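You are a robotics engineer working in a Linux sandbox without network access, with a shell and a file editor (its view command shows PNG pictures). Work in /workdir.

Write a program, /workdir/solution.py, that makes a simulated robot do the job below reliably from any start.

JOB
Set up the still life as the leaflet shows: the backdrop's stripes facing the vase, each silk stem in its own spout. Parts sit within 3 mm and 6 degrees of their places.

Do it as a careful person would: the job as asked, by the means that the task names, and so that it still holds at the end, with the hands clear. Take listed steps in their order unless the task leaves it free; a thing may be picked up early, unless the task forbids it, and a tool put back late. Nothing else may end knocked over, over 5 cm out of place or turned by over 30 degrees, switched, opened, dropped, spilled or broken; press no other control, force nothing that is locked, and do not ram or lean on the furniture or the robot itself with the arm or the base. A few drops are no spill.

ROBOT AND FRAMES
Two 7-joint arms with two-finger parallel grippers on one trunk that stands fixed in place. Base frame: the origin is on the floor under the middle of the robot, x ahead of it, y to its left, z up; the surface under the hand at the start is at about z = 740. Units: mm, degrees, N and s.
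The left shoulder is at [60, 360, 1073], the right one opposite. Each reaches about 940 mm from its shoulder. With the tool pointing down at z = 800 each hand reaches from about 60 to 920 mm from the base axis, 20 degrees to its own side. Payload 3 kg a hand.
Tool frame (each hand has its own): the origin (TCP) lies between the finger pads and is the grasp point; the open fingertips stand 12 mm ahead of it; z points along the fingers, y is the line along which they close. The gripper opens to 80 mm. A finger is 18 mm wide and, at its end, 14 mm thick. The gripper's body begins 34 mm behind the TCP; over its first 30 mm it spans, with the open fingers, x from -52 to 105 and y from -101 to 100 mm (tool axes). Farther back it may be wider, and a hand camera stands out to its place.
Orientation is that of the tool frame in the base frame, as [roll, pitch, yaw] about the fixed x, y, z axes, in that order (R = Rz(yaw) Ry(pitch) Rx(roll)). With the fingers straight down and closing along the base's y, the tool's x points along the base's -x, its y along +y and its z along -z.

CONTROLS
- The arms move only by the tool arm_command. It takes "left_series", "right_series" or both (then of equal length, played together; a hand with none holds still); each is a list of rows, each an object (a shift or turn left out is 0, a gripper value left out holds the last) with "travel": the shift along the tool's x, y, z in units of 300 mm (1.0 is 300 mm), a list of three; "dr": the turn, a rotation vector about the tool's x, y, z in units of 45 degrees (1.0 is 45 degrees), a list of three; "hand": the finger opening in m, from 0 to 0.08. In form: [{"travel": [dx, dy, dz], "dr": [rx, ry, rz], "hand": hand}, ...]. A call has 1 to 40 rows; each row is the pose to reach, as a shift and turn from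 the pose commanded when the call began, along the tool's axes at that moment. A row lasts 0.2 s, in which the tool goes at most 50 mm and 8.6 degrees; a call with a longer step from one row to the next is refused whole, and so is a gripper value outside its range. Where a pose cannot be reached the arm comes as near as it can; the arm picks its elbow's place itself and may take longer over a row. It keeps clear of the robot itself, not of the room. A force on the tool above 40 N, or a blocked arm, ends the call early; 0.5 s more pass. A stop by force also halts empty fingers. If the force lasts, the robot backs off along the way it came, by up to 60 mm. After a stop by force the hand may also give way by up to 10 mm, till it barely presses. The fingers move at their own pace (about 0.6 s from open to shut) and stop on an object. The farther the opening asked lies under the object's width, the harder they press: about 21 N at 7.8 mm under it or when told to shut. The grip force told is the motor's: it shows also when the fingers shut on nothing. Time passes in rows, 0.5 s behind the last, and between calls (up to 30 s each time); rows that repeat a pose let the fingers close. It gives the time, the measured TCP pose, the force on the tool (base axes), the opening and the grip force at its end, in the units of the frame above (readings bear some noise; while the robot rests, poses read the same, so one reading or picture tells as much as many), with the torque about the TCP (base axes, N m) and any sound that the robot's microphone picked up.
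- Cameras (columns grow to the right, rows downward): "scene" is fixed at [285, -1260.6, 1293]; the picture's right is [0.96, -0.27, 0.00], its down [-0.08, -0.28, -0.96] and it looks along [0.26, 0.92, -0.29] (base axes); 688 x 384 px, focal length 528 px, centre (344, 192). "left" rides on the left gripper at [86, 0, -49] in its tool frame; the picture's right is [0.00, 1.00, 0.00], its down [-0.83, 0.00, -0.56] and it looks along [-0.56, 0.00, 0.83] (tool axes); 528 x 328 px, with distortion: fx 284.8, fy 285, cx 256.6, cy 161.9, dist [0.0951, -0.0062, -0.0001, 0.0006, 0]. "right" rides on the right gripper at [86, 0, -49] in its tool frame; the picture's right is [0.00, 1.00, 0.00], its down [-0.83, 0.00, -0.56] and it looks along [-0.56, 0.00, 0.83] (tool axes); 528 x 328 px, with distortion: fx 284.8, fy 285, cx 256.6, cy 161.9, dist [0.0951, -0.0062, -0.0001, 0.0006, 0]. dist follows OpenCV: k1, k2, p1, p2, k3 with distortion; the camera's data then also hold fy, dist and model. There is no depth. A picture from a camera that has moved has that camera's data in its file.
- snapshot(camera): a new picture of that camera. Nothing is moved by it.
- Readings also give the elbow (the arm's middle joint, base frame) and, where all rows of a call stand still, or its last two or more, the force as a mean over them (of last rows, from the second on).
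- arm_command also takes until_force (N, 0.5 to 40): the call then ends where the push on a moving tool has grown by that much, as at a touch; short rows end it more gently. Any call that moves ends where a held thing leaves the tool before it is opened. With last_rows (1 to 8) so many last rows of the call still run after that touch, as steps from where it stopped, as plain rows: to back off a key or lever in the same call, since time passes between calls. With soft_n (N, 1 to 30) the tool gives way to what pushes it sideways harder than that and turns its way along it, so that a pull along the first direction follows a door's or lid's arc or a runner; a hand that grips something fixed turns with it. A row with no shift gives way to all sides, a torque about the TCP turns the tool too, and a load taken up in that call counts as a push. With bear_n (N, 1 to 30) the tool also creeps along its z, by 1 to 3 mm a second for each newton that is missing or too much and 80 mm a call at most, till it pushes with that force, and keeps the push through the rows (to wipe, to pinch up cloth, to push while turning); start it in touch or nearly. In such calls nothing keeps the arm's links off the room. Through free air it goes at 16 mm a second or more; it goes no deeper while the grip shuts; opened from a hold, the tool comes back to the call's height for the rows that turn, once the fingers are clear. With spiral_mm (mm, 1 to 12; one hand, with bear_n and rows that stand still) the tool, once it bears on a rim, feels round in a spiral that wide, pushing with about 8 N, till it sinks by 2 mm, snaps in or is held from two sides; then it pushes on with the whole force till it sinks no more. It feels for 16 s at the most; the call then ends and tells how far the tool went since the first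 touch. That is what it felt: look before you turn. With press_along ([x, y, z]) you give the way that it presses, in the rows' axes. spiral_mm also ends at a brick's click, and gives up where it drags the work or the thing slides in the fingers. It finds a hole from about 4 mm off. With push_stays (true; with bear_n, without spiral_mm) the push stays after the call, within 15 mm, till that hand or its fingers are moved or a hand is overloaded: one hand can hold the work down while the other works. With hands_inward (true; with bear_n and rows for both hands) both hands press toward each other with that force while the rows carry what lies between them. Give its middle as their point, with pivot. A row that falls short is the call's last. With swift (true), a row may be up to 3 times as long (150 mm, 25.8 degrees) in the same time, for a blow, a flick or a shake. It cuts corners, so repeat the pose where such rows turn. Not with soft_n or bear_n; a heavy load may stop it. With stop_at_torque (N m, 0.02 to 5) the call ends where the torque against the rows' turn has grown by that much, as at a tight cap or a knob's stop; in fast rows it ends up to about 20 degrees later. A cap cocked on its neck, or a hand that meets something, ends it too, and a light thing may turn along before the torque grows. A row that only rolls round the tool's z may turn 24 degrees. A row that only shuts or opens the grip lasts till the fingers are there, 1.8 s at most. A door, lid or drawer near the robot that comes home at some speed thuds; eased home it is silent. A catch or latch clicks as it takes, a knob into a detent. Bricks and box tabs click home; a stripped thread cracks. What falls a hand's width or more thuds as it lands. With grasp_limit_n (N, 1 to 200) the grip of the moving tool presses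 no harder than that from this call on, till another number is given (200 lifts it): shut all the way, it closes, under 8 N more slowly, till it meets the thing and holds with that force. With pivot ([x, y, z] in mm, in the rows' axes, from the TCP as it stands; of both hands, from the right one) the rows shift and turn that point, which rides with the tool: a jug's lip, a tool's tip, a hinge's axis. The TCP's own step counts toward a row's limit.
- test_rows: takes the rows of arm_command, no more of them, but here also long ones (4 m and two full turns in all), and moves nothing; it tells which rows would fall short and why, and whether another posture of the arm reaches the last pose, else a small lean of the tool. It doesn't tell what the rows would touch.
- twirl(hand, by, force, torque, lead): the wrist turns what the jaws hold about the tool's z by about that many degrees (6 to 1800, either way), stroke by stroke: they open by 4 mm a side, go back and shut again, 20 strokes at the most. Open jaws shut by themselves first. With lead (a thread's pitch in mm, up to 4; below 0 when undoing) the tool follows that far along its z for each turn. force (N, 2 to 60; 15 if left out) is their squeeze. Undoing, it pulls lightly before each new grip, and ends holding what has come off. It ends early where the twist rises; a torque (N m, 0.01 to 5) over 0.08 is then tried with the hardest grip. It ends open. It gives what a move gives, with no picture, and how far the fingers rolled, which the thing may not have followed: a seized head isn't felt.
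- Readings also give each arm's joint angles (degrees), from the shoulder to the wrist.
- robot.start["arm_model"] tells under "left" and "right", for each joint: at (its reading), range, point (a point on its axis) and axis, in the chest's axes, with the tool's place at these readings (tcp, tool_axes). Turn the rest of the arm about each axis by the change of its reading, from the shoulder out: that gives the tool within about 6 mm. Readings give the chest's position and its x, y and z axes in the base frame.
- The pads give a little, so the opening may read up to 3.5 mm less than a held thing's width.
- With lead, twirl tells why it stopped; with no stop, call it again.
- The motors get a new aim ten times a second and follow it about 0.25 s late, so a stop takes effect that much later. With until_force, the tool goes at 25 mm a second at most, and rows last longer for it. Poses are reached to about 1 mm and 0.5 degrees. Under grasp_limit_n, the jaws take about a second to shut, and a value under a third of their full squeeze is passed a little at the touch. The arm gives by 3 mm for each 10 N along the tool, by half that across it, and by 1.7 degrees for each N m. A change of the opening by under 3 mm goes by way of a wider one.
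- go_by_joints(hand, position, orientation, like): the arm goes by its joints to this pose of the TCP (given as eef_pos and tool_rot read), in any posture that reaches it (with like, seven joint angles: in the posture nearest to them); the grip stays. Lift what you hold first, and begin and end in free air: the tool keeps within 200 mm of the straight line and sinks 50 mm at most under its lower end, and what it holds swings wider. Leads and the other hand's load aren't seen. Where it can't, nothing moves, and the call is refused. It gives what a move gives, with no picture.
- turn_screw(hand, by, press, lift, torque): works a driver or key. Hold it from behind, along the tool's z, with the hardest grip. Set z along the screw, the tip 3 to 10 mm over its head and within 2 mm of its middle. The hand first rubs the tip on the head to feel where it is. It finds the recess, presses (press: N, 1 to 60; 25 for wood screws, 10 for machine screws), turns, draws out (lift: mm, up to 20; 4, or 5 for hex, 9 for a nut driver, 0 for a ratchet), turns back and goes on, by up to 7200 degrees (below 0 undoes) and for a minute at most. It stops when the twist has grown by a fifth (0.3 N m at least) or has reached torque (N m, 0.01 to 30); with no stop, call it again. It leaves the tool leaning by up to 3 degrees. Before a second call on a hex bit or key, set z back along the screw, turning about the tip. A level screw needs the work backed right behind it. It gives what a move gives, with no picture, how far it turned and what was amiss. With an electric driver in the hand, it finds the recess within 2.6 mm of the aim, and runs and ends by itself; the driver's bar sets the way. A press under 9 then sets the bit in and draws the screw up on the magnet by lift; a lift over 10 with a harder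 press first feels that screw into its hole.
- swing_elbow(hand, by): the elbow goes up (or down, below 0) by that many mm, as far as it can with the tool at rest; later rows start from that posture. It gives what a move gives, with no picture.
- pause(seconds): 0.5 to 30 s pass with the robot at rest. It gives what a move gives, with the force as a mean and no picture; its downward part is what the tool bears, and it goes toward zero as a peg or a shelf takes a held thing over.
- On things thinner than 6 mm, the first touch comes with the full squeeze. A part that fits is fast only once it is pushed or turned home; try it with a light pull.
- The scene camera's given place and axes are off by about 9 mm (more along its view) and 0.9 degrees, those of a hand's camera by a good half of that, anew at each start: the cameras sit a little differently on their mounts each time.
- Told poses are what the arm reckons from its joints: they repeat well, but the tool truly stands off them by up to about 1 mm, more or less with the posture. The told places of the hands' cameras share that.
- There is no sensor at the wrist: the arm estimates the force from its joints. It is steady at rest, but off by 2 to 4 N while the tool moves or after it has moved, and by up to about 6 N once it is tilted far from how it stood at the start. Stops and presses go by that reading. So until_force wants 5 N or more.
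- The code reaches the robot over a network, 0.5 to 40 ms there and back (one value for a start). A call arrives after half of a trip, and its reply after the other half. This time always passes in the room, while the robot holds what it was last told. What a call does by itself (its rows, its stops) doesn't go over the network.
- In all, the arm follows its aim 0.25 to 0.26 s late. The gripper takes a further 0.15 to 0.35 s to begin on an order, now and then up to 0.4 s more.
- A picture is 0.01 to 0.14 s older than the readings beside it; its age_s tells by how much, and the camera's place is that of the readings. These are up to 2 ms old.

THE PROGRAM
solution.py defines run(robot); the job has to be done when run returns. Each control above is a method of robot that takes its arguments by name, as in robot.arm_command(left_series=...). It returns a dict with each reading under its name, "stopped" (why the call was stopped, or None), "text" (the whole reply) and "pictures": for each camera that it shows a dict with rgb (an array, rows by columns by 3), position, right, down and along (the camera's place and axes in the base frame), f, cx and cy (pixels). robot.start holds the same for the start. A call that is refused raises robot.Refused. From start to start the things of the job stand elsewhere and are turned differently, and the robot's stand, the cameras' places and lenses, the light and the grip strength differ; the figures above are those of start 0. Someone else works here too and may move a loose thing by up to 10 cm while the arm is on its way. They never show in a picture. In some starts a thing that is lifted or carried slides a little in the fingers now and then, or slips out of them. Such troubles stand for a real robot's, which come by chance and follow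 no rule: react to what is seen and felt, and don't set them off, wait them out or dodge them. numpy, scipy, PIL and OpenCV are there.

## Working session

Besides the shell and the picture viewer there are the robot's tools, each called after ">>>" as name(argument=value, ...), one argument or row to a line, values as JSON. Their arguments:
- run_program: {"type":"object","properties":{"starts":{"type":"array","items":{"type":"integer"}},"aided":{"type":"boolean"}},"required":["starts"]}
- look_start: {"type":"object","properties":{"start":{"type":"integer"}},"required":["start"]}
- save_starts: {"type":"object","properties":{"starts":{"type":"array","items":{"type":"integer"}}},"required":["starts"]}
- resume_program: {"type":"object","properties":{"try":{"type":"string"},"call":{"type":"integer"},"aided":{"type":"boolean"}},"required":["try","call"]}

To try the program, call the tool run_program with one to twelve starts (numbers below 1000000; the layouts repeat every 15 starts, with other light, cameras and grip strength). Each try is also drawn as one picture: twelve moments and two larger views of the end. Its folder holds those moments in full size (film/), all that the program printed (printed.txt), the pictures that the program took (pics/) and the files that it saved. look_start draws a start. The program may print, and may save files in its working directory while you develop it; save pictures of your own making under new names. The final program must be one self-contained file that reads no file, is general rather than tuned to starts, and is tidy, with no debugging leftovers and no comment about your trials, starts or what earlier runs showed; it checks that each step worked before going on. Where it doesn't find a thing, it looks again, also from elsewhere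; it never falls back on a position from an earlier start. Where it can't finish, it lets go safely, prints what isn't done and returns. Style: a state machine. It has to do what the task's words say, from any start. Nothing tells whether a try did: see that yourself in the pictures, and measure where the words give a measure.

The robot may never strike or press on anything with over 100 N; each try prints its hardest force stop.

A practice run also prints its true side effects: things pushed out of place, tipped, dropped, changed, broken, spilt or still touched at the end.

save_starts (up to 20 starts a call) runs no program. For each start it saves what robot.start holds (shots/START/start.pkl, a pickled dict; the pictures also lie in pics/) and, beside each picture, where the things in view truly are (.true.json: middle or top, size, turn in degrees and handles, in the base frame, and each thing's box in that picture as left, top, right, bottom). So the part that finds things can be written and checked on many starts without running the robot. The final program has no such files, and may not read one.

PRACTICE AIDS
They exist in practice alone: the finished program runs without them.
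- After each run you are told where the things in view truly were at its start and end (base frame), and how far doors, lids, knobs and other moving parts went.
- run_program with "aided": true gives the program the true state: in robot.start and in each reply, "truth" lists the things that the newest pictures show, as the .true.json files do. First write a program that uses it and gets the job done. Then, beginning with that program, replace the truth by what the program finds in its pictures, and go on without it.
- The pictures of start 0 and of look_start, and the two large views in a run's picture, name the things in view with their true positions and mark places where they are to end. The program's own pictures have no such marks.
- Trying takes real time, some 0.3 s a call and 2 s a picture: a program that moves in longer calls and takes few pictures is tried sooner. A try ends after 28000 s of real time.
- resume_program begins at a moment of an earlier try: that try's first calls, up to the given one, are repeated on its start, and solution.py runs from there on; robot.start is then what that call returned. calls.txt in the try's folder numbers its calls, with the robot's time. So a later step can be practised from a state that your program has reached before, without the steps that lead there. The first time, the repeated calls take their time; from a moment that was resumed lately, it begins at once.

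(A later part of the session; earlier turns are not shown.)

```bash
cd /workdir/dev; cat src/d_parts.py src/e_find.py
```

```text
# ---------------------------------------------------------------- the parts

# The stage's frame: the middle of its top, x toward the slot, y to the left, z up.
STAGE_HEIGHT = 768.0
BOARD_LEVEL, TABLE_LEVEL, RAIL_TOP = -16.0, -28.0, 22.0
STEM_RADIUS, SPOUT_DEPTH = 2.2, 29.0
RING = pose((-22, 0, 0))
SLOT = pose((58, 0, 0))
HOLDER = pose((-50, 335.5, BOARD_LEVEL), turn(Z, 90) @ turn(Y, 2))
RACK_HOLES = np.array([(x, 225, -12) for x in (70, 10, -50, -110, -170)], float)
BOARD = ((-220, -380, -30), (120, 380, BOARD_LEVEL))
PLINTH = ((-75, -140, -20), (75, 140, 0))
ON_TABLE = [BOARD, PLINTH, ((50, -136, 0), (67, 136, RAIL_TOP)), ((-46, -40, 0), (2, 40, 5)),
            ((-200, 200, -20), (100, 250, 24)), ((-188, 326, -20), (88, 346, 8))]
ROOM = [((-262, -502, -100), (450, 1600, TABLE_LEVEL)), ((-390, 503, -100), (450, 1600, TABLE_LEVEL)),
        ((-120, 700, -30), (450, 1600, 70)), ((200, 750, -30), (450, 1600, 260)), ((445, -2000, -800), (900, 2000, 1500))]
LEAFLET_LEAN = pose(R=turn(Y, 36))
ROBOT_BASE = block(np.eye(4), (-400, -560, 0), (240, 560, 745))
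HALF_TURN = pose(R=turn(Z, 180))

# The lid's frame: the middle of its plug's underside, y along the row. A spout's: its mouth, z outward.
SPOUTS = {name: pose((0, side * y, z), turn(X, -side * lean)) for name, side, y, z, lean in (
    ("rose", 1, 0, 46.1, 0), ("daisy", 1, 23.5, 44.8, 18), ("poppy", -1, 23.5, 44.8, 18),
    ("sprig", -1, 44.2, 40.8, 36), ("fern", 1, 44.2, 40.8, 36))}


def stage_shape():
    lines = []
    for side, k in itertools.product((1, -1), range(-5, 6)):
        t = np.arange(-20, 20) * 0.17 + 0.08
        p = np.c_[45.8 + 45.5 * t, 9.9 + 44.95 * (k + side * t), 0 * t]
        plain = (abs(p[:, 0] + 14) < 56) & (abs(p[:, 1]) < 135) & (norm((p - RING[:3, 3]) / [36, 54, 1]) > 1)
        lines += [p[i:i + 2] for i in np.nonzero(plain[1:] & plain[:-1])[0]]
    return Shape([corners((-75, -140, BOARD_LEVEL), (75, 140, 0)), corners((50, -135.5, 0), (66.3, 135.5, RAIL_TOP))],
                 "white", [(curve(*lines), "dark", 1, Z),
                           (curve(line((58, -125, 21), (58, 125, 21), 6)), "dark", 4, Z),
                           (curve(loop(apply(RING, oval(24.5, 40.6, 2.6, 48)))), "dark", 6, Z)], step=6)


STAGE = stage_shape()
LEAFLET = Shape([apply(LEAFLET_LEAN, corners((0, -210, 0), (0.5, 210, 328)))], "white", step=8)


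class Grip:
    """A family of holds, each a tool pose in a part's frame with a cost, less those that come too near some blocks.

    The fingers come and go at opening; they are told squeeze, and then have to read within width.
    """

    def __init__(self, holds, opening, width, squeeze=0, blocks=None, hand=None):
        self.opening, self.width, self.squeeze = opening, width, squeeze
        self.holds, self.costs = (np.array(x, float) for x in zip(*holds))
        if blocks:
            room = Space(blocks).hand_room(self.holds, hand_balls(opening) if hand is None else hand)
            self.holds, self.costs = self.holds[room > 1.5], (self.costs + 2 * np.maximum(0, 6 - room))[room > 1.5]


class Part:
    """A loose part, all in its own frame.

    shape, probes: its looks. boxes: its bulk, as (low, high, rounding). twins: turns that leave it alike.
    grips: the first takes it to its seat; the others serve only to put it aside.
    base, seat: what it belongs on, and where. entry: the poses that lead into the seat, with at most push newtons;
    it counts as entered within slack of the last. nudges: the shifts to try where it catches on the way.
    vague: by how much a picture has to differ from the reckoned hold to be believed.
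    foot: the points to be watched meanwhile, best from this distance and elevation. rest: how it is laid down.
    sunk_shape: its looks with the lower end in a hole, if they differ.
    """

    twins, rest, peek, push, slack = [np.eye(4), HALF_TURN], pose(1.5 * Z), np.zeros(3), 7, 2.5
    sunk_shape, vague = None, 0
    nudges = [0.9 * way for way in (X, -X, Y, -Y)]

    def __init__(self, height):
        self.middle = height / 2 * Z
        self.balls = np.concatenate([balls(lattice(low, high, max(1.2 * r, 4 if low[:2] == high[:2] else 18)), r)
                                     for low, high, r in self.boxes])

    def blocks(self, T=np.eye(4)):
        return [block(T, *box) for box in self.boxes]

    def balls_at(self, T):
        return np.c_[apply(T, self.balls[:, :3]), self.balls[:, 3]]

    def sharpened(self, T, views, loose):
        """A pose that fits the whole shape, made more exact by the clearest edges."""
        return T

    def misfit(self, T, seat):
        """How far and by how many degrees it is off a seat."""
        return min((gap(T @ twin, seat) for twin in self.twins), key=lambda off: off[1])


class Backdrop(Part):
    """Its frame: the middle of its lower edge, with the stripes facing -x.

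    It enters the slot corner first, and ends against the slot's back wall, which keeps it upright.
    """

    base, seat, twins, rest, peek = "stage", SLOT, [np.eye(4)], None, -45 * X
    boxes = [((0, -128, 2), (0, 128, 248), 2)]
    foot, watching = lattice((-4, -125, 30), (-4, 125, 130), 125), (300, 25)
    nudges = [by * X for by in (-0.8, 0.8, -1.6, 1.6)] + [1.5 * Y, -1.5 * Y]
    entry = [pose((back, 130 - inward, height), turn(X, -tilt)) @ pose(-130 * Y) for back, inward, height, tilt in (
        (0, 3, 29, 2), (0, 3, 15, 2), (0, -0.7, 15, 2), (0, -0.7, 14, 0), (0, 0, 8, 0), (1.3, 0, -0.7, 0))]

    def __init__(self):
        face = [(-1.5, 130, 24), (-1.5, -130, 24), (-1.5, -130, 250), (-1.5, 130, 250), (-1.5, 130, 24)]
        edges = [line(a, b, 8) for a, b in zip(face[1:], face[2:])] + [line((-1.5, 130, 0), (-1.5, -130, 0), 8)]
        for y in (-92.7, -30.9, 30.9, 92.7):
            edges += [line((-1.5, y + 10.7, 4), (-1.5, y + 10.7, 246), 12), line((-1.5, y - 10.7, 246), (-1.5, y - 10.7, 4), 12)]
        self.shape = Shape([], "", [(curve(*edges), "yellow", 0, -X)])
        self.probes = [(lattice((-2, -124, 50), (-2, 124, 236), 62), "daisy", 1.6),
                       (lattice((-2, -93, 50), (-2, 93, 236), 62), "daisy", -1)]
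        super().__init__(250)
        holds = [(pose((0, y, z), turn(X, -lean) @ axes(-Z, side * Y)), 0.4 * y + 1.5 * (z - 228) + 0.3 * lean)
                 for y, z, lean, side in itertools.product((0, 30, 60, 90), (228, 234), (0, 15, 25, 35), (1, -1))]
        self.grips = [Grip(holds, 22, (1.2, 4.5), blocks=self.blocks(pose(2 * Z)), hand=PALM)]

    def misfit(self, T, seat):
        return gap(T @ pose(self.middle), seat @ pose(self.middle))


class Vase(Part):
    """Its frame: the middle of its foot, y along its length. The fingers hold it from inside."""

    base, seat, entry, push = "stage", RING, [pose(11 * Z), pose(1.2 * Z)], 6
    vague, nudges = 2.5, [1.6 * way for way in (Y, -Y, X, -X)]
    grips = [Grip([(pose(84 * Z, TOOL_DOWN), 0)], 12, (34, 56), squeeze=80)]
    foot, watching = lattice((-15, -35, 15), (-15, 35, 70), 35), (260, 25)
    boxes = [((0, -18, 18), (0, 18, 24), 18), ((0, -28, 40), (0, 28, 60), 27.5), ((-12, -35, 78), (12, 35, 78), 10)]

    def __init__(self):
        rings = [oval(b, a, z) for z, a, b in ((0, 36, 18.5), (4, 36, 18.5), (10, 40.2, 20.2), (20, 47.2, 23.5),
                                               (30, 52.5, 26), (42, 55, 27.5), (55, 53.8, 26.8), (68, 50.6, 25),
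                                               (78, 45.3, 22.2), (88, 45.1, 22))]
        self.mouth = Shape([], "", [(curve(loop(oval(17.9, 41.1, 88, 96))), "dark", 0, Z)])
        self.shape = Shape([np.r_[a, b] for a, b in zip(rings, rings[1:])], "blue", self.mouth.marks, step=3)
        self.probes = [(np.r_[oval(18, 44, 40, 10), oval(14, 36, 78, 8)], "glaze", 2), (oval(42, 70, 45, 16), "glaze", -1)]
        super().__init__(88)

    def sharpened(self, T, views, loose):
        if angle(T[:3, 2], Z) > 5:
            return T
        upright = pose(apply(T, 88 * Z) - 88 * Z, axes(Z, T[:3, 0]))
        return fit(self.mouth, upright, views, (loose, loose, loose / 3, 0, 0, loose), (4, 3, 2, 2))[0]


class Lid(Part):
    """It is held by an outer spout, with the hand's body turned away from the backdrop."""

    base, seat, entry, push = "vase", pose(80.5 * Z), [pose(13 * Z), pose(0.7 * Z)], 6
    foot, watching = lattice((-18, -35, -5), (-18, 35, 35), 35), (220, 15)
    boxes = [((-14, -37, 7), (14, 37, 7), 7), ((0, -26, 20), (0, 26, 30), 6.5), ((0, -42, 36), (0, 42, 39), 7)]

    def __init__(self):
        tubes = [apply(S, np.r_[oval(6.6, 6.6, 0, 16), oval(6.6, 6.6, -35, 16)]) for S in SPOUTS.values()]
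        bores = [(curve(loop(apply(S, oval(3, 3, -1.6, 10)))), "dark", 0, S[:3, 2]) for S in SPOUTS.values()]
        self.shape = Shape([np.r_[oval(23.4, 46.5, 7.3), oval(23.4, 46.5, 13.4)]] + tubes, "white", bores, step=2.5)
        inside, outside = np.r_[oval(15, 36, 13, 10), [apply(S, -8 * Z) for S in SPOUTS.values()]], oval(42, 66, 8, 16)
        self.probes = [(inside, "china", 1.6), (outside, "china", -1), (inside, "white", 2), (outside, "white", -2)]
        super().__init__(46)
        others = [block(S, -30 * Z, -6.5 * Z, 6.5) for name, S in SPOUTS.items() if name != "fern"] + self.blocks()[:1]
        spare = [(SPOUTS["fern"] @ self.spout_hold(roll, lean), 15 + 0.2 * abs(lean))
                 for roll in range(-60, 61, 15) for lean in range(-80, 81, 20)]
        spare = Grip(spare, 20, (9, 17), blocks=others)
        middle = [(SPOUTS["rose"] @ self.spout_hold(0, lean), 10 + 0.3 * abs(lean)) for lean in range(-40, 41, 20)]
        self.grips = [Grip(self.both_ways([(SPOUTS["fern"] @ self.spout_hold(-45, 30), 0)]), 21, (9, 17)),
                      Grip(self.both_ways([*zip(spare.holds, spare.costs), *middle]), 20, (9, 17))]

    @staticmethod
    def spout_hold(roll, lean):
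        R = turn(Z, roll) @ axes(-Z, Y) @ turn(Y, lean)
        return pose(-R @ (-1.5, 0, 1), R)

    @staticmethod
    def both_ways(holds):
        mirror = np.diag([1.0, -1, 1, 1])
        return [(g @ half, cost) for hold, cost in holds for g in (hold, mirror @ hold @ mirror) for half in Part.twins]


class Stem(Part):
    """A silk stem. Its frame: its tip, z toward its head."""

    base, entry, rest = "lid", [pose((SPOUT_DEPTH + 5) * Z), pose(0.5 * Z)], pose(4 * Z, turn(Y, 81))
    foot, watching = line((SPOUT_DEPTH - 6) * Z, (SPOUT_DEPTH + 40) * Z, 10), (200, 10)

    def __init__(self, name, bare, length, head, probes, blades=()):
        self.bare, self.length, self.is_leaf = bare, length, bool(blades)
        self.seat = SPOUTS[name] @ pose(-SPOUT_DEPTH * Z)
        self.shape = Rod(0, bare, True, not blades, blades)
        self.boxes = [((0, 0, 2), (0, 0, bare), STEM_RADIUS), *head]
        self.probes = [(line(4 * Z, (bare - 4) * Z, 5), "stalk", 1), (line(-6 * Z, -14 * Z, 4), "stalk", -0.3), *probes]
        self.ends = [(line(Z, 5 * Z, 1), "stalk", 1), (line(-Z, -5 * Z, 1), "stalk", -1)]
        if not blades:
            self.ends += [(bare * Z - 1.2 * points, colour, weight) for points, colour, weight in self.ends]
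        super().__init__(length)
        self.sunk_shape = Rod(SPOUT_DEPTH + 2, bare, False, not blades, blades)

    @staticmethod
    def holds(heights, rolls, leans, depths, turns=(0,)):
        """Holds from the side, with the stem so deep between the fingertips. Unturned, the camera is toward its tip."""
        for height, roll, lean, depth, turned in itertools.product(heights, rolls, leans, depths, turns):
            R = turn(Z, roll) @ axes(X, -Z) @ turn(Y, lean) @ turn(Z, turned)
            yield pose(height * Z - (12 - depth) * R[:, 2], R), 0.35 * (11 - depth) ** 2

    def stalk_grip(self, holds):
        return Grip(holds, 11, (1.8, 6.5), blocks=self.blocks()[1:])


class Flower(Stem):
    twins = [pose(R=turn(Z, roll)) for roll in range(0, 360, 6)]

    def __init__(self, name, bare, length, head, probes):
        super().__init__(name, bare, length, [((0, 0, bare + 4), (0, 0, bare + 8), 4.5), head], probes)
        low = self.holds((51, 58, 65, 72), (0,), (0, 10, 20), (3, 4.5, 7, 10))
        anywhere = self.holds(range(bare - 5, 12, -6), (0,), range(-36, 37, 12), (3, 5, 9), (0, 180))
        across_head = self.holds([head[0][2]], (0,), range(-36, 37, 12), (7,), range(0, 360, 20))
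        self.grips = [
            self.stalk_grip([(g, cost + 0.3 * (g[2, 3] - 50) + 25 * abs(g[2, 2] + 0.2)) for g, cost in low]),
            self.stalk_grip([(g, cost + 0.1 * abs(g[2, 3] - 0.6 * bare) + 15 * abs(g[2, 2])) for g, cost in anywhere]),
            Grip([(g, 50 + 40 * abs(g[2, 1])) for g, _ in across_head], 60, (20, 54), blocks=self.blocks()[:2])]

    def misfit(self, T, seat):
        return norm(T[:3, 3] - seat[:3, 3]), angle(T[:3, 2], seat[:3, 2])


def leaflet(foot, across, tip, width):
    """A lens from a height on the stem to a point beside it."""
    foot, tip = foot * Z, across * Y + tip * Z
    side = unit(np.cross(X, tip - foot))
    profile = ((0, 0), (0.12, 0.3), (0.3, 0.8), (0.5, 1), (0.75, 0.72), (1, 0))
    return np.array([foot + t * (tip - foot) + w * width * way for t, w in profile for way in (side, -side, 0.22 * X, -0.22 * X)])


class Leaf(Stem):
    """Its leaflets spread along y, in pairs and with one at the top."""

    def __init__(self, name, bare, pairs, top, boxes, inside):
        blades = [leaflet(foot, side * across, tip, width) for foot, across, tip, width in pairs for side in (1, -1)]
        blades += [leaflet(*top), np.r_[oval(STEM_RADIUS, STEM_RADIUS, bare - 1, 8), oval(STEM_RADIUS, STEM_RADIUS, top[0], 8)]]
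        length = top[2]
        outside = [(13, bare - 20), (13, bare - 10), (12, length + 6), (30, bare + 30)]
        inside, outside = (np.array([(0, side * y, z) for y, z in points for side in (1, -1)]) for points in (inside, outside))
        super().__init__(name, bare, length, [((0, -y, low), (0, y, high), 2.5) for y, low, high in boxes],
                         [(inside, name, 1), (outside, name, -0.7)], blades)
        self.rest = pose(4 * Z, turn(Y, 90))
        rolls = [side * roll for side in (1, -1) for roll in range(35, 71, 5)]
        standing = self.holds((55, 60, 64), rolls, (10, 17, 24), (9,), (180,))
        lying = self.holds((54, 60, 66), range(-30, 31, 15), (0, 12, 24), (3, 5, 9))
        self.grips = [self.stalk_grip([*standing, *lying]),
                      self.stalk_grip(self.holds(range(20, 70, 12), range(-75, 90, 15), (-24, 0, 24), (3, 9), (0, 180)))]

    def sharpened(self, T, views, loose):
        return fit(Rod(0, self.bare, tip=True), T, views, (1, 1, 1.5, 1, 1, 0), (3, 2, 2))[0]


def bloom(name, bare):
    points = np.r_[line((bare + 12) * Z, (bare + 30) * Z, 5), oval(11, 11, bare + 24, 6)]
    return Flower(name, bare, bare + 35, ((-5.5, -5.5, bare + 22), (5.5, 5.5, bare + 22), 14), [(points, name, 1)])


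# In the leaflet's order.
PARTS = {
    "backdrop": Backdrop(),
    "vase": Vase(),
    "lid": Lid(),
    "rose": bloom("rose", 100),
    "daisy": Flower("daisy", 130, 148, ((-14, -14, 143), (14, 14, 143), 6.5),
                    [(line(133 * Z, 141 * Z, 2), "daisy", 1), (line(136 * Z, 150 * Z, 4), "stalk", -0.3)]),
    "poppy": bloom("poppy", 120),
    "sprig": Leaf("sprig", 80, [(foot, 21.5, foot + 24.4, 8.3) for foot in (79.5, 102.2, 124.9)], (123.6, 0, 155.2, 8),
                  [(21, 83, 152)], [(12, 92), (12, 115), (12, 138), (3, 145)]),
    "fern": Leaf("fern", 82, [(81.6 + 58.8 * t, 24.7 - 25.3 * t + 7.7 * t * t, 94.5 + 55 * t, 3.3) for t in np.linspace(0, 1, 9)],
                 (140.8, 0, 158, 3.1), [(20, 86, 108), (12, 108, 132), (5, 132, 155)],
                 [(7, 87), (13, 90), (9, 102), (7, 118), (3, 138)]),
}
STEMS = list(SPOUTS)


# ---------------------------------------------------------------- finding things in pictures

def rim(low, high, step):
    """Points round a level rectangle."""
    points = lattice(low, high, step)
    return points[np.isclose(points[:, :2], low[:2]).any(1) | np.isclose(points[:, :2], high[:2]).any(1)]


def find_stage(view):
    probes = [(rim((-66, -130, 0), (40, 130, 0), 35), "white", 1),
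              (rim((-100, -165, BOARD_LEVEL), (108, 165, BOARD_LEVEL), 40), "white", -0.7),
              (apply(RING, oval(24.5, 40.6, 2.6, 16)), "white", -0.3)]
    poses = spread_out(pose((0, 0, STAGE_HEIGHT)), (480, -300, 0), (900, 300, 0), 8, (-10, 0, 10))
    for guess in peaks(poses, evidence([view], poses, probes), 4, 30):
        T, share = fit(STAGE, guess, [view], (15, 15, 6, 0.5, 0.5, 6), (12, 8, 5, 3, 2, 2))
        if share > 0.45:
            return pose((*T[:2, 3], STAGE_HEIGHT), axes(Z, T[:3, 0]))
    return None


def find_leaflet(views, stage):
    inside = np.r_[line((0, -200, 5), (0, 200, 5), 25), line((0, 204, 5), (0, 204, 120), 25)]
    probes = [(apply(LEAFLET_LEAN, inside), "white", 1),
              (np.r_[line((-9, -200, 0), (-9, 200, 0), 25), line((-4, 222, 0), (40, 222, 0), 9)], "white", -1)]
    poses = spread_out(stage, (130, -310, TABLE_LEVEL), (260, -200, TABLE_LEVEL), 5, range(-10, 11, 2))
    guess = poses[np.argmax(evidence(views, poses, probes))]
    T, share = fit(LEAFLET, guess, views, (6, 10, 0, 0, 0, 2), (6, 4, 3, 2))
    return T if share > 0.2 else None


def views_of(views, T, part, count=5):
    """The nearest few views that show a part."""
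    points = apply(T, part.balls[:, :3])
    shown = [(view.shows(view.project(points), view.depth(points)).mean(), view) for view in views]
    shown = [(norm(view.eye - points.mean(0)) / share, k, view) for k, (share, view) in enumerate(shown) if share > 0.3]
    return [view for *_, view in sorted(shown)[:count]]


def refit(part, T, views, loose=3.0, shape=None, wobble=0.7):
    """A part's pose as the views show it, if it is about at T; else None."""
    spread = [loose] * 5 + [0 if isinstance(part, Flower) else 2 * loose]
    wobble *= len(views) > 1
    T, share = fit(shape or part.shape, T, views, spread, (12, 8, 5, 3, 2, 2), wobble)
    if isinstance(part, Stem) and shape is None:
        shifts = np.arange(-24.0, 25)
        scores = evidence(views, [T @ pose(s * Z) for s in shifts], part.ends) - 0.005 * abs(shifts)
        T, share = fit(part.shape, T @ pose(shifts[np.argmax(scores)] * Z), views, spread, (5, 3, 2, 2), wobble)
    if share < 0.35:
        return None
    return T if shape else part.sharpened(T, views, loose)


def find_backdrop(views, stage):
    """In the holder or the slot, either way round."""
    part = PARTS["backdrop"]
    poses = np.array([stage @ place @ pose(y * Y) @ half for place in (HOLDER, SLOT)
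                      for y in range(-100, 101, 4) for half in Part.twins])
    facing = [[view for view in views if unit(view.eye - apply(T, part.middle)) @ T[:3, 0] < -0.25] for T in poses]
    scores = [evidence(near, [T], part.probes)[0] for T, near in zip(poses, facing)]
    best = np.argmax(scores)
    near = views_of(facing[best], poses[best], part)
    return refit(part, poses[best], near, 4) if scores[best] > 0.5 and near else None


def standing(stage, low, high, step, yaws):
    """Upright poses all over a rectangle, each on the table, the board or the stage."""
    poses = spread_out(np.eye(4), (*low, TABLE_LEVEL), (*high, TABLE_LEVEL), step, yaws)
    for low, high in (BOARD, PLINTH):
        poses[((poses[:, :2, 3] > low[:2]) & (poses[:, :2, 3] < high[:2])).all(1), 2, 3] = high[2]
    return stage @ poses


def find_solid(name, views, stage, room, seat):
    """The vase or the lid: first the likely places, then the best fit among its turns at each."""
    part, best = PARTS[name], (0.42, None)
    poses = standing(stage, (-270, -480), (340, 480), 12, (0, 60, 120))
    poses = np.array([*poses[room.distance(poses[:, :3, 3] + 30 * Z) > 15], *([] if seat is None else [seat])])
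    tilts = [(0, 0, 0)] + [(0, 28, 0), (0, -28, 0), (16, 0, 0), (-16, 0, 0)] * (name == "lid")
    turns = [turn(Z, yaw) @ from_rotvec(tilt) for yaw in range(0, 180, 15) for tilt in tilts]
    for place in peaks(poses, evidence(views, poses, part.probes), 5, 60):
        near = views_of(views, place, part)
        poses = np.array([pose(place[:3, 3] + part.middle + by - R @ part.middle, R)
                          for R in turns for by in lattice((-10, -10, -6), (10, 10, 6), 7)])
        scores = evidence(near, poses, part.probes).reshape(len(turns), -1)
        for k in np.argsort(-scores.max(1))[:4] if len(near) > 1 and best[0] < 0.6 else ():
            guess = poses[k * scores.shape[1] + np.argmax(scores[k])]
            T, share = fit(part.shape, guess, [copy.copy(view) for view in near], (10, 10, 10, 12, 12, 12),
                           (10, 8, 6, 4, 3, 2, 2), wobble=0.7)
            if share > best[0] and evidence(near, [T], part.probes)[0] > 0.6:
                best = share, T
    return best[1]


def strokes(view, known):
    """Straight green strokes that no known stem explains, each as the normal of its plane of sight and its end rays."""
    mask = (view.channel("green") > 0.018) & (view.open_to > 30)
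    for name in set(known) & set(STEMS):
        for low, high, rounding in PARTS[name].boxes:
            mask &= ~view.hull(apply(known[name], corners(np.subtract(low, rounding), np.add(high, rounding))), 3)
    count, labels = cv2.connectedComponents(cv2.dilate(mask.astype(np.uint8), None, iterations=2))
    pixels, labels, found = np.argwhere(mask)[:, ::-1], labels[mask], []
    random = np.random.default_rng(0)
    for label in np.nonzero(np.bincount(labels, minlength=count) > 20)[0]:
        rays = view.rays(pixels[labels == label])
        for _ in range(3):
            if len(rays) < 20:
                break
            normals = unit(np.cross(*rays[random.integers(len(rays), size=(2, 60))]))
            off = abs(rays @ normals.T) * view.f[0]
            near = off[:, np.argmax((off < 2).sum(0) * (norm(normals) > 0.5))] < 5
            for _ in range(2):
                normal, way, _ = np.linalg.eigh(rays[near].T @ rays[near])[1].T
                near = abs(rays @ normal) * view.f[0] < 4
            run = rays[near] @ way
            if len(run) > 12 and np.ptp(run) * view.f[0] > 14:
                found.append((view, normal, rays[near][[np.argmin(run), np.argmax(run)]]))
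            rays = rays[abs(rays @ normal) * view.f[0] > 6]
    return found


def over_table(stage, point):
    x, y, z = apply(inv(stage), point)
    return -300 < x < 420 and -520 < y < 620 and -40 < z < 280


def green_lines(views, stage, known):
    """Lines in space along which the views agree on green: poses at their middles, z along them."""
    poses = []
    for (one, n1, rays1), (two, n2, rays2) in itertools.combinations([s for v in views for s in strokes(v, known)], 2):
        if one is two or norm(np.cross(n1, n2)) < 0.12:
            continue
        way = unit(np.cross(n1, n2))
        ends = np.array([a.eye + rays * ((b.eye - a.eye) @ n / (rays @ n + 1e-9))[:, None]
                         for a, rays, b, n in ((one, rays1, two, n2), (two, rays2, one, n1))])
        run = np.sort(ends @ way, axis=1)
        low, high = run[:, 0].max(), run[:, 1].min()
        middle = ends[0, 0] + way * ((low + high) / 2 - ends[0, 0] @ way)
        if high - low > 20 and np.ptp(run) < 200 and over_table(stage, middle):
            poses.append(pose(middle, axes(way, -Z if abs(way[2]) < 0.95 else X)))
    if not poses:
        return []
    scores = evidence(views, poses, [(line(-25 * Z, 25 * Z, 5), "stalk", 1)])
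    lines = []
    for k in np.argsort(-scores)[:200]:
        ends = apply(poses[k], [-20 * Z, 20 * Z])
        if scores[k] > 0.4 and all(norm(apply(inv(T), ends)[:, :2]).max() > 5 for T in lines):
            lines.append(poses[k])
    return lines[:24]


def find_stems(names, views, stage, known, seats):
    """Tries each stem in the rack's holes, in its seat and along the green lines, to see where it fits best."""
    lines, offers, found = green_lines(views, stage, known), [], {}
    for name in names:
        part = PARTS[name]
        rolls = range(0, 180, 30) if part.is_leaf else (0,)
        holes = [stage @ pose(hole) for hole in RACK_HOLES] + [seats[name]] * (seats[name] is not None)
        groups = [(0.3, [T @ pose(R=from_rotvec(tilt) @ turn(Z, roll)) for roll in rolls
                         for tilt in lattice((-2.5, -2.5, 0), (2.5, 2.5, 0), 2.5)]) for T in holes]
        groups += [(0, [T @ pose(R=turn(X, flip) @ turn(Z, roll)) @ pose(-s * Z) for flip in (0, 180) for roll in rolls
                        for s in np.arange(8, part.length if part.is_leaf else part.bare, 3)]) for T in lines]
        for bonus, poses in groups:
            scores = evidence(views_of(views, poses[len(poses) // 4], part, 8), poses, part.probes)
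            offers.append((scores.max() + bonus, name, poses[np.argmax(scores)], part.sunk_shape if bonus else None))
    for score, name, T, shape in sorted(offers, key=lambda offer: -offer[0]):
        middle = apply(T, PARTS[name].bare / 2 * Z)
        taken = any(norm(apply(inv(K), middle) * [1, 1, 0]) < 3 and norm(apply(K, 70 * Z) - middle) < 80
                    for other, K in {**known, **found}.items() if other in STEMS)
        near = [copy.copy(view) for view in views_of(views, T, PARTS[name])]
        if score > 1.1 and name not in found and not taken and len(near) > 1:
            T = refit(PARTS[name], T, near, 3, shape)
            if T is not None:
                found[name] = T
    return found


def green_spots(views, stage, known):
    """Places at which some picture shows a stroke that is still unexplained, the longest first."""
    spots = []
    for view, _, rays in sorted((s for v in views for s in strokes(v, known)), key=lambda s: s[2][0] @ s[2][1]):
        ray = rays.mean(0)
        spot = view.eye + ray * (STAGE_HEIGHT - view.eye[2]) / min(ray[2], -1e-3)
        if over_table(stage, spot) and all(norm(spot - other) > 90 for other in spots):
            spots.append(spot)
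    return spots[:3]
```

```bash
cd /workdir/dev; cat src/f_bench.py src/g_plan.py
```

```text
# ---------------------------------------------------------------- the bench and the ways of looking at it

def sight_line(azimuth, elevation):
    return turn(Z, azimuth) @ turn(Y, elevation) @ X


def eye_pose(target, distance, azimuth, elevation, roll=0):
    """The tool pose from which the hand's camera looks at a point."""
    sight = sight_line(azimuth, elevation)
    return pose(target - distance * sight, axes(sight, turn(Z, azimuth) @ Y) @ turn(Z, roll)) @ inv(CAMERA)


class Bench:
    """What is known of the table and the things on it."""

    # Where to look from for an overall view: hand, point in the stage's frame, azimuth, elevation.
    ROUND = [("left", (70, 340, 0), -30, 85), ("left", (-60, 400, 0), -60, 68), ("left", (-70, 290, 0), 10, 55),
             ("left", (-160, 130, 0), -15, 66), ("left", (140, 170, 0), -15, 75), ("right", (150, 20, 0), 25, 72),
             ("right", (60, -260, 0), 30, 70), ("right", (-120, -280, 0), 10, 62), ("right", (-130, -20, 0), 0, 62)]

    def __init__(self, robot):
        self.readings = {k: v for k, v in robot.start.items() if k != "pictures"}
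        self.arms = {name: Arm(robot, name, self.readings) for name in HANDS}
        self.stage = self.leaflet = None
        self.places = {}
        self.searching = True
        self.random = np.random.default_rng(1)

    def other(self, arm):
        return self.arms[HANDS[1 - HANDS.index(arm.name)]]

    def nearest_arm(self, point):
        return self.arms["left" if point[1] > 0 else "right"]

    def base_of(self, name):
        """The pose of what a part belongs on: level, at its due height and turned the way of the stage."""
        base = PARTS[name].base
        if base == "stage":
            return self.stage
        T, seat = self.places[base], self.seat_of(base)
        return pose((*T[:2, 3], seat[2, 3]), axes(Z, T[:3, 0] * np.sign(T[:3, 0] @ seat[:3, 0])))

    def seat_of(self, name):
        """Where a part belongs, or None while what is to bear it is not in place."""
        if PARTS[name].base == "stage" or self.is_seated(PARTS[name].base):
            return self.base_of(name) @ PARTS[name].seat
        return None

    def is_seated(self, name):
        seat = self.seat_of(name)
        if seat is None or name not in self.places:
            return False
        distance, turned = PARTS[name].misfit(self.places[name], seat)
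        return distance < 3 + 1.5 * (name in STEMS) and turned < 6

    def is_sunk(self, name):
        """Whether its lower end sticks in a hole or a slot."""
        T = self.places[name]
        return T[2, 2] > 0.6 and self.space(without=name).distance(apply(T, line(2 * Z, 26 * Z, 4))).min() < -1.5

    def shape_of(self, name):
        """The looks of a part with its lower end hidden, if it is."""
        return PARTS[name].sunk_shape if self.is_sunk(name) else None

    def furniture(self):
        if self.stage is None:
            return [ROBOT_BASE, block(np.eye(4), (300, -2000, 0), (2000, 2000, 1015)),
                    block(np.eye(4), (1000, -2000, 0), (2000, 2000, 2500))]
        leaflet = self.stage @ pose((135, -255, TABLE_LEVEL)) if self.leaflet is None else self.leaflet
        half = 260 if self.leaflet is None else 214
        return [ROBOT_BASE, block(leaflet @ LEAFLET_LEAN, (-3, -half, 0), (200, half, 332)),
                *(block(self.stage, *box) for box in ROOM + ON_TABLE)]

    def space(self, arm=None, without=None, extra=()):
        """The room, the parts at their places and, for one arm, the other arm."""
        blocks = self.furniture() + list(extra)
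        if self.stage is not None and self.searching:
            blocks.append(block(self.stage, (-300, -500, 0), (400, 500, 145)))
            if "backdrop" not in self.places:
                blocks += [block(self.stage @ place, (-15, -230, 0), (15, 230, 252)) for place in (HOLDER,)]
        for name, T in self.places.items():
            if name != without:
                blocks += PARTS[name].blocks(T)
        return Space(blocks, NOTHING if arm is None else self.other(arm).body())

    def look(self, arm):
        blocks = []
        if self.stage is not None:
            blocks = [block(self.stage, *box) for box in ON_TABLE]
            if "backdrop" in self.places:
                blocks.append(block(self.places["backdrop"], (-1.5, -130, 0), (1.5, 130, 250)))
        other = self.other(arm)
        return arm.look(blocks, other.body(hand=hand_balls(other.opening)))

    def clear_of_stems(self, views, name):
        """The views without what the stems cover, but for this one."""
        spheres = [PARTS[other].balls_at(T) for other, T in self.places.items() if other in STEMS and other != name]
        return [view.behind(np.concatenate([NOTHING, *spheres])) for view in views]

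    def go(self, arm, poses, costs, space=None):
        """Goes to the handiest of some tool poses, if there is one that it can get to."""
        space = self.space(arm) if space is None else space
        poses = np.array(poses)
        room = space.hand_room(poses, arm.hand)
        costs = np.array(costs, float) + 0.5 * np.maximum(0, 50 - room)
        guess = costs + [0.02 * d + 0.15 * a for d, a in (gap(arm.T, T) for T in poses)]
        found = []
        for k in np.argsort(guess):
            if not np.isfinite(costs[k]) or len(found) >= 6 and guess[k] > min(found)[0] - 15 or len(found) >= 14:
                break
            way = arm.posture([poses[k]], space, margin=20) if room[k] > 25 else None
            if way:
                found.append((way[1] + costs[k], k, way[0][0]))
        for _, k, q in sorted(found)[:5]:
            route = arm.route(q, space)
            if route:
                with contextlib.suppress(Barred):
                    arm.travel(route, poses[k])
                    return True
        return False

    def park(self, arm):
        side = 1 if arm.name == "left" else -1
        rest = [pose((x, side * y, z), TOOL_DOWN) for x, y, z in ((340, 560, 1170), (380, 620, 1220), (300, 500, 1250))]
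        if min(gap(arm.T, T)[0] for T in rest) > 20 and not self.go(arm, rest, (0, 20, 20)):
            raise Trouble(f"the {arm.name} arm cannot get out of the way")

    def glance(self, arm, target, distance, azimuth, elevation):
        """A picture from about this direction, in a list that is empty if there is no way to take it."""
        self.park(self.other(arm))
        changes = list(itertools.product((0, 60), (0, -20, 20), (0, 10, -15), (0, -35, 35)))
        poses = [eye_pose(target, distance + d, azimuth + a, elevation + e, r) for d, a, e, r in changes]
        return [self.look(arm)] if self.go(arm, poses, np.abs(changes) @ [0.3, 1, 1.5, 0.5]) else []

    def pictures(self, arm, targets, ways, costs, count, along=None, space=None):
        """Pictures of some points from the best of some ways of looking, from directions that differ well.

        along: the direction of a stem, round which the directions are to differ.
        """
        target, other, views = np.mean(targets, axis=0), self.other(arm), []
        poses = np.array([eye_pose(target, *way) for way in ways])
        eyes, sights = (poses @ CAMERA)[:, :3, 3], (poses @ CAMERA)[:, :3, 2]
        hidden = Space(self.space().blocks, other.body(hand=hand_balls(other.opening))).hidden(eyes, targets)
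        costs = np.where(hidden < 0.6, costs + 150 * hidden, np.inf)
        if along is not None:
            costs += 120 * (sights @ along) ** 2
        while len(views) < count and self.go(arm, poses, costs, space):
            views.append(self.look(arm))
            last = views[-1].T[:3, 2]
            apart = angle(sights, last) if along is None else angle(np.cross(sights, along), np.cross(last, along))
            costs = costs + 4 * np.maximum(0, 45 - np.minimum(apart, 180 - apart))
        return views

    def look_round(self, arm, targets, distance, count=2, along=None, facing=None):
        """Pictures from above and from the sides, with the other arm out of the way. facing: the side to be seen."""
        self.park(self.other(arm))
        ways = np.array(list(itertools.product((0, 70, 140), range(-125, 126, 25), (20, 40, 60, 75, 88), (0, -50, 50))))
        costs = abs(ways - [0, 0, 50, 0]) @ [0.3, 0, 0.4, 0.1]
        if facing is not None:
            costs += 300 * np.maximum(0, 0.6 + np.array([sight_line(a, e) for _, a, e, _ in ways]) @ facing)
        return self.pictures(arm, targets, ways + [distance, 0, 0, 0], costs, count, along)

    def watch(self, arm, targets, distance, elevation, count=2, along=None, space=None):
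        """Pictures of the stage from the front and from this arm's side."""
        side = 1 if arm.name == "right" else -1
        ways = np.array(list(itertools.product((0, 45, 100), range(-20, 81, 10), (0, 12, 28), range(-135, 181, 45))))
        costs = abs(ways - [0, 45, 0, 0]) @ [0.35, 0.15, 0.7, 0]
        return self.pictures(arm, targets, (ways + [distance, 0, elevation, 0]) * [1, side, 1, 1], costs, count, along, space)

    def inspect(self, name, arm):
        """Measures a part anew from close by; returns the views, or none if it was not there."""
        part, T = PARTS[name], self.places[name]
        if name in STEMS:
            targets = apply(T, line(6 * Z, part.bare * Z, 12))
            targets = targets[Space(self.space(without=name).blocks).distance(targets) > 0.5]
            views = self.look_round(arm, targets, 190, along=T[:3, 2])
        elif name == "backdrop":
            views = self.look_round(arm, apply(T, lattice((-4, -90, 130), (-4, 90, 240), 90)), 280, facing=-T[:3, 0])
        else:
            views = self.look_round(arm, apply(T, oval(20, 42, 1.9 * part.middle[2], 6)), 190)
        views = self.clear_of_stems(views, name)
        T = refit(part, T, views, 3, self.shape_of(name)) if len(views) > 1 else None
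        if T is None:
            return []
        self.places[name] = T
        return views

    def find_stage(self):
        for name, y, azimuth in (("right", -50, 15), ("left", 50, -15), ("right", -200, 0), ("left", 250, 0)):
            for view in self.glance(self.arms[name], np.array([680, y, STAGE_HEIGHT]), 480, azimuth, 62):
                self.stage = find_stage(view)
            if self.stage is not None:
                return
        raise Trouble("the stage is not to be seen")

    def calibrate(self, arm):
        """Finds how the camera sits on this hand, and the stage's place, from views all round the stage."""
        side, views = 1 if arm.name == "right" else -1, []
        for azimuth, elevation in ((0, 56), (65, 48), (90, 86), (-45, 52), (-80, 88)):
            views += self.glance(arm, self.stage[:3, 3], 310, side * azimuth, elevation)
        top = apply(self.stage, lattice((-65, -125, 0), (40, 125, 0), 12))
        white = np.concatenate([colours[seen] for colours, seen in (view.sample(view.raw, top) for view in views)])
        white = np.median(white / white.mean(1, keepdims=True).clip(1), axis=0)
        for view in views:
            view.white, view.channels = white.astype(np.float32), {}
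        self.stage, share, mount = fit(STAGE, self.stage, views, (10, 10, 3, 0.02, 0.02, 2), (12, 8, 5, 3, 2, 2, 2),
                                       wobble=0.25, mount=(5, 5, 5, 0.6, 0.6, 0.6))
        if share < 0.45 or len(views) < 3:
            raise Trouble(f"the {arm.name} camera does not make out the stage")
        arm.mount, arm.white = arm.mount @ mount, white
        return views

    def overview(self, scatter):
        """Pictures of the whole table, from places that are scattered by so much."""
        views = []
        for name, point, azimuth, elevation in self.ROUND:
            x, y, a, e = self.random.uniform(-scatter, scatter, 4)
            target = apply(self.stage, np.add(point, (2 * x, 2 * y, 0)))
            views += self.glance(self.arms[name], target, 400, azimuth + a, min(elevation + e / 2, 88))
        return views

    def identify(self, names, views):
        """Enters the places of those of these parts that the views show."""
        if self.leaflet is None:
            self.leaflet = find_leaflet(views, self.stage)
        for name in names:
            if name == "backdrop":
                T = find_backdrop(views, self.stage)
                for view in views * (T is not None):
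                    view.cover([block(T, (-1.5, -130, 0), (1.5, 130, 250))])
            elif name not in STEMS:
                T = find_solid(name, views, self.stage, Space(self.furniture()), self.seat_of(name))
            if name not in STEMS and T is not None:
                self.places[name] = T
        for _ in range(2):
            stems = [name for name in names if name in STEMS and name not in self.places]
            if stems:
                seats = {name: self.seat_of(name) for name in stems}
                self.places.update(find_stems(stems, views, self.stage, self.places, seats))


# ---------------------------------------------------------------- planning a part's way

class Move:
    """A part's way in one hand: the hold, the part's poses at either end and the arm's posture to begin with."""

    def __init__(self, name, arm, grip, hold, lift, to_seat):
        self.name, self.part, self.arm, self.grip, self.hold = name, PARTS[name], arm, grip, hold
        self.lift, self.to_seat = lift, to_seat
        self.start = self.goal = self.posture = self.cost = None
        self.taken_at = self.lifted_posture = None

    def pick_path(self, start):
        """The tool's poses: looking, ready, at the part, lifted."""
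        at = start @ self.hold
        ready = at @ pose(-50 * Z)
        return [shifted(ready, start[:3, :3] @ self.part.peek), ready, at, shifted(at, self.lift)]

    def place_path(self, goal):
        """The tool's poses: arrival, over the place, at the place, drawn back."""
        at = goal @ self.hold
        if self.to_seat:
            over = goal @ self.part.entry[0] @ self.hold
            return [shifted(over, 25 * goal[:3, 2]), over, at, at @ pose(-50 * Z)]
        return [shifted(at, self.lift), shifted(at, self.lift / 4), at, at @ pose(-50 * Z)]

    @property
    def held(self):
        """Where the part is while it is in the hand."""
        return self.arm.T @ inv(self.hold)


def crowding(space, poses, opening):
    """A cost for each tool pose: how close the hand comes to things there and on its way in; infinite if it hits."""
    space, cost = space.around(poses[:, :3, 3], 260), np.zeros(len(poses))
    checks = [(0, PALM[::9], 4, 0, 0)]
    for back in (0, 20, 45):
        checks += [(back, finger_balls(opening), -0.7, 4, 7), (back, PALM, 4, 22, 1.5)]
    for back, hand, least, plenty, weight in checks:
        free = np.isfinite(cost)
        room = space.hand_room(poses[free] @ pose(-back * Z), hand)
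        cost[free] += np.where(room < least, np.inf, weight * (np.maximum(0, plenty - room) + 4 * np.maximum(0, 1 - room))
                               / (1 + back / 10))
    return cost


class Planner(Bench):
    """Chooses what to move next, with which hand and which hold."""

    def __init__(self, robot):
        super().__init__(robot)
        self.tried = {name: [] for name in PARTS}
        self.failures = {(name, hand): 0 for name in PARTS for hand in HANDS}

    def lift_of(self, name):
        """Out of a hole or slot along the part, else straight up."""
        return 55 * (self.places[name][:3, 2] if self.is_sunk(name) else Z)

    def goals(self, name, to_seat):
        """The poses that a part may be brought to, and their costs."""
        spots = [(self.seat_of(name), 0)] if to_seat else self.free_spots(name)
        twins = np.array(PARTS[name].twins)
        return np.reshape([T @ twins for T, _ in spots], (-1, 4, 4)), np.repeat([cost for _, cost in spots], len(twins))

    def free_spots(self, name):
        """Poses in which a part can lie on the board with room round it, each with a cost."""
        part = PARTS[name]
        if part.rest is None:
            return []
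        centre = apply(part.rest, part.middle) * [1, 1, 0]
        poses = spread_out(self.stage, (-170, -330, BOARD_LEVEL), (60, 330, BOARD_LEVEL), 25, range(0, 360, 45))
        poses = poses @ shifted(part.rest, -centre)
        points = part.balls[::3, :3] @ poses[:, :3, :3].transpose(0, 2, 1) + poses[:, None, :3, 3]
        on_board = apply(inv(self.stage), points)[..., :2]
        edge = np.minimum(on_board - BOARD[0][:2], BOARD[1][:2] - on_board).min((1, 2))
        things = [block(self.stage, *box) for box in ON_TABLE[1:]] + [block(self.stage, (30, -170, 0), (200, 170, 250))]
        things += [b for other, T in self.places.items() if other != name for b in PARTS[other].blocks(T)]
        room = Space(things).hand_room(poses, part.balls[::3])
        costs = np.maximum(0, 45 - room) + np.maximum(0, 50 - edge)
        scores = np.where((room > 12) & (edge > 20), 200 - costs + self.random.uniform(0, 3, len(costs)), 0)
        return [(T, costs[np.argmin(abs(poses - T).sum((1, 2)))]) for T in peaks(poses, scores, 12, 40)]

    @staticmethod
    def reach(arm, paths, costs, space, near, tries=2):
        """The best of some paths that the arm can follow, as (cost, index, first posture)."""
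        found = []
        for k in np.argsort(costs)[:3 * tries]:
            if np.isfinite(costs[k]) and len(found) < tries:
                way = arm.posture(paths(k), space, near)
                if way:
                    found.append((costs[k] + way[1], k, way[0][0]))
        return min(found, default=None)

    @staticmethod
    def tool_costs(poses, grip, arms, space):
        """For tool poses: near the end of the reach, pointing upward, or among things."""
        spare = np.max([arm.chain.spare_reach(poses) for arm in arms], axis=0)
        costs = 2 * np.maximum(0, 20 - spare) + 60 * np.maximum(0, poses[:, 2, 2] + 0.2)
        possible = (poses[:, 2, 2] < 0.4) & (spare > 4)
        costs[~possible] = np.inf
        if possible.any():
            costs[possible] += crowding(space, poses[possible], grip.opening)
        return costs

    def placing_costs(self, grip, hold, goals, arms, space):
        poses = goals[0] @ hold
        return self.tool_costs(poses, grip, arms, space) + 25 * abs(poses[:, 1, 2]) + goals[1]

    @staticmethod
    def crossing(arm, poses):
        """The cost of coming to a seat from the other arm's side, where that one has to watch."""
        inward = poses[:, 1, 2] * (1 if arm.name == "left" else -1)
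        return np.where(inward > 0.5, np.inf, 250 * np.maximum(0, inward - 0.15))

    def moves_with(self, grip, name, to_seat, goals, arms, space):
        """A few good ways to take a part to one of the goals with this grip."""
        starts, lift = self.places[name] @ np.array(PARTS[name].twins), self.lift_of(name)
        poses = (starts[None] @ grip.holds[:, None]).reshape(-1, 4, 4)
        costs = np.repeat(grip.costs, len(starts)) + self.tool_costs(poses, grip, arms, space)
        costs += 25 * (poses[:, 2, 2] + 1) * (len(starts) > 2)
        for tool in self.tried[name]:
            costs += 40 * (norm(poses[:, :3, 3] - tool[:3, 3]) < 6) * (norm(poses[:, :3, 2] - tool[:3, 2]) < 0.2)
        costs, options, moves = costs.reshape(len(grip.holds), -1), [], []
        for k in np.argsort(costs.min(1)):
            if not np.isfinite(costs[k].min()) or len(options) >= 60:
                break
            placing = self.placing_costs(grip, grip.holds[k], goals, arms, space)
            if np.isfinite(placing.min()):
                options.append((costs[k].min() + placing.min(), k, placing))
        for _, k, placing in sorted(options):
            for arm in arms:
                move = Move(name, arm, grip, grip.holds[k], lift, to_seat)
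                ends = placing + (self.crossing(arm, goals[0] @ move.hold) + 60 * self.failures[name, arm.name] if to_seat else 0)
                pick = ends.min() < np.inf and self.reach(arm, lambda j: move.pick_path(starts[j]), costs[k], space, arm.home)
                place = pick and self.reach(arm, lambda j: move.place_path(goals[0][j]), ends, space, pick[2])
                if place:
                    move.start, move.posture, move.goal = starts[pick[1]], pick[2], goals[0][place[1]]
                    move.cost = pick[0] + place[0]
                    moves.append(move)
            if len(moves) >= 8:
                break
        return moves

    def plan(self, name, to_seat, arms=None, extra=()):
        """The best way to take a part to its seat or to a free spot, or None."""
        goals, space, moves = self.goals(name, to_seat), self.space(without=name, extra=extra), []
        for grip in PARTS[name].grips[:1 if to_seat else None]:
            if len(goals[0]) and not any(move.cost < 130 for move in moves):
                moves += self.moves_with(grip, name, to_seat, goals, arms or list(self.arms.values()), space)
        return min(moves, key=lambda move: move.cost, default=None)

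    def aim_at_goal(self, move):
        """Chooses the goal for a part that is in the hand, and the posture there; tells whether there is one."""
        goals, space = self.goals(move.name, move.to_seat), self.space()
        if not len(goals[0]):
            return False
        costs = self.placing_costs(move.grip, move.hold, goals, [move.arm], space)
        if move.to_seat:
            costs += np.minimum(self.crossing(move.arm, goals[0] @ move.hold), 200)
        place = self.reach(move.arm, lambda j: move.place_path(goals[0][j]), costs, space, move.arm.q, 6)
        if place:
            move.goal, move.posture = goals[0][place[1]], place[2]
        return bool(place)

    def in_the_way(self, name):
        """The loose parts that have to be put aside before this one is moved."""
        part, T, seat = PARTS[name], self.places[name], self.seat_of(name)
        rise = unit(self.lift_of(name))
        swept = Space([b for by in range(9, 70, 3) for b in part.blocks(shifted(T, by * rise))])
        landing = Space([b for by in range(0, 70, 10) for b in part.blocks(seat @ pose(by * Z))])
        for other in PARTS:
            if other == name or other not in self.places or self.is_seated(other):
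                continue
            spheres = PARTS[other].balls_at(self.places[other])
            near = [(space.distance(spheres[:, :3]) - spheres[:, 3]).min() for space in (swept, landing)]
            x, y, _ = apply(inv(self.stage), spheres[:, :3]).T
            if near[0] < (8 if name == "backdrop" else -0.5) or near[1] < 12:
                yield other
            elif name == "backdrop" and near[1] < 200 and x.max() > 40:
                wall = [block(seat, (-12, -130, 0), (12, 130, 250), 15)]
                if x.mean() > 58 and abs(y.mean()) < 190 or not self.plan(other, False, extra=wall):
                    yield other

    def next_move(self, name):
        """First what lies in the way; then the part itself, by way of a free spot if no hold suits both ends."""
        for other in self.in_the_way(name):
            move = self.plan(other, False)
            if move:
                return move
        move = self.plan(name, True) or self.plan(name, False)
        middles = {other: apply(T, PARTS[other].middle) for other, T in self.places.items()}
        for other in sorted(middles, key=lambda other: norm(middles[other] - middles[name]))[1:]:
            if not move and not self.is_seated(other) and norm(middles[other] - middles[name]) < 200:
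                move = self.plan(other, False)
        if not move:
            raise Trouble(f"there is no way to take the {name}")
        return move
```

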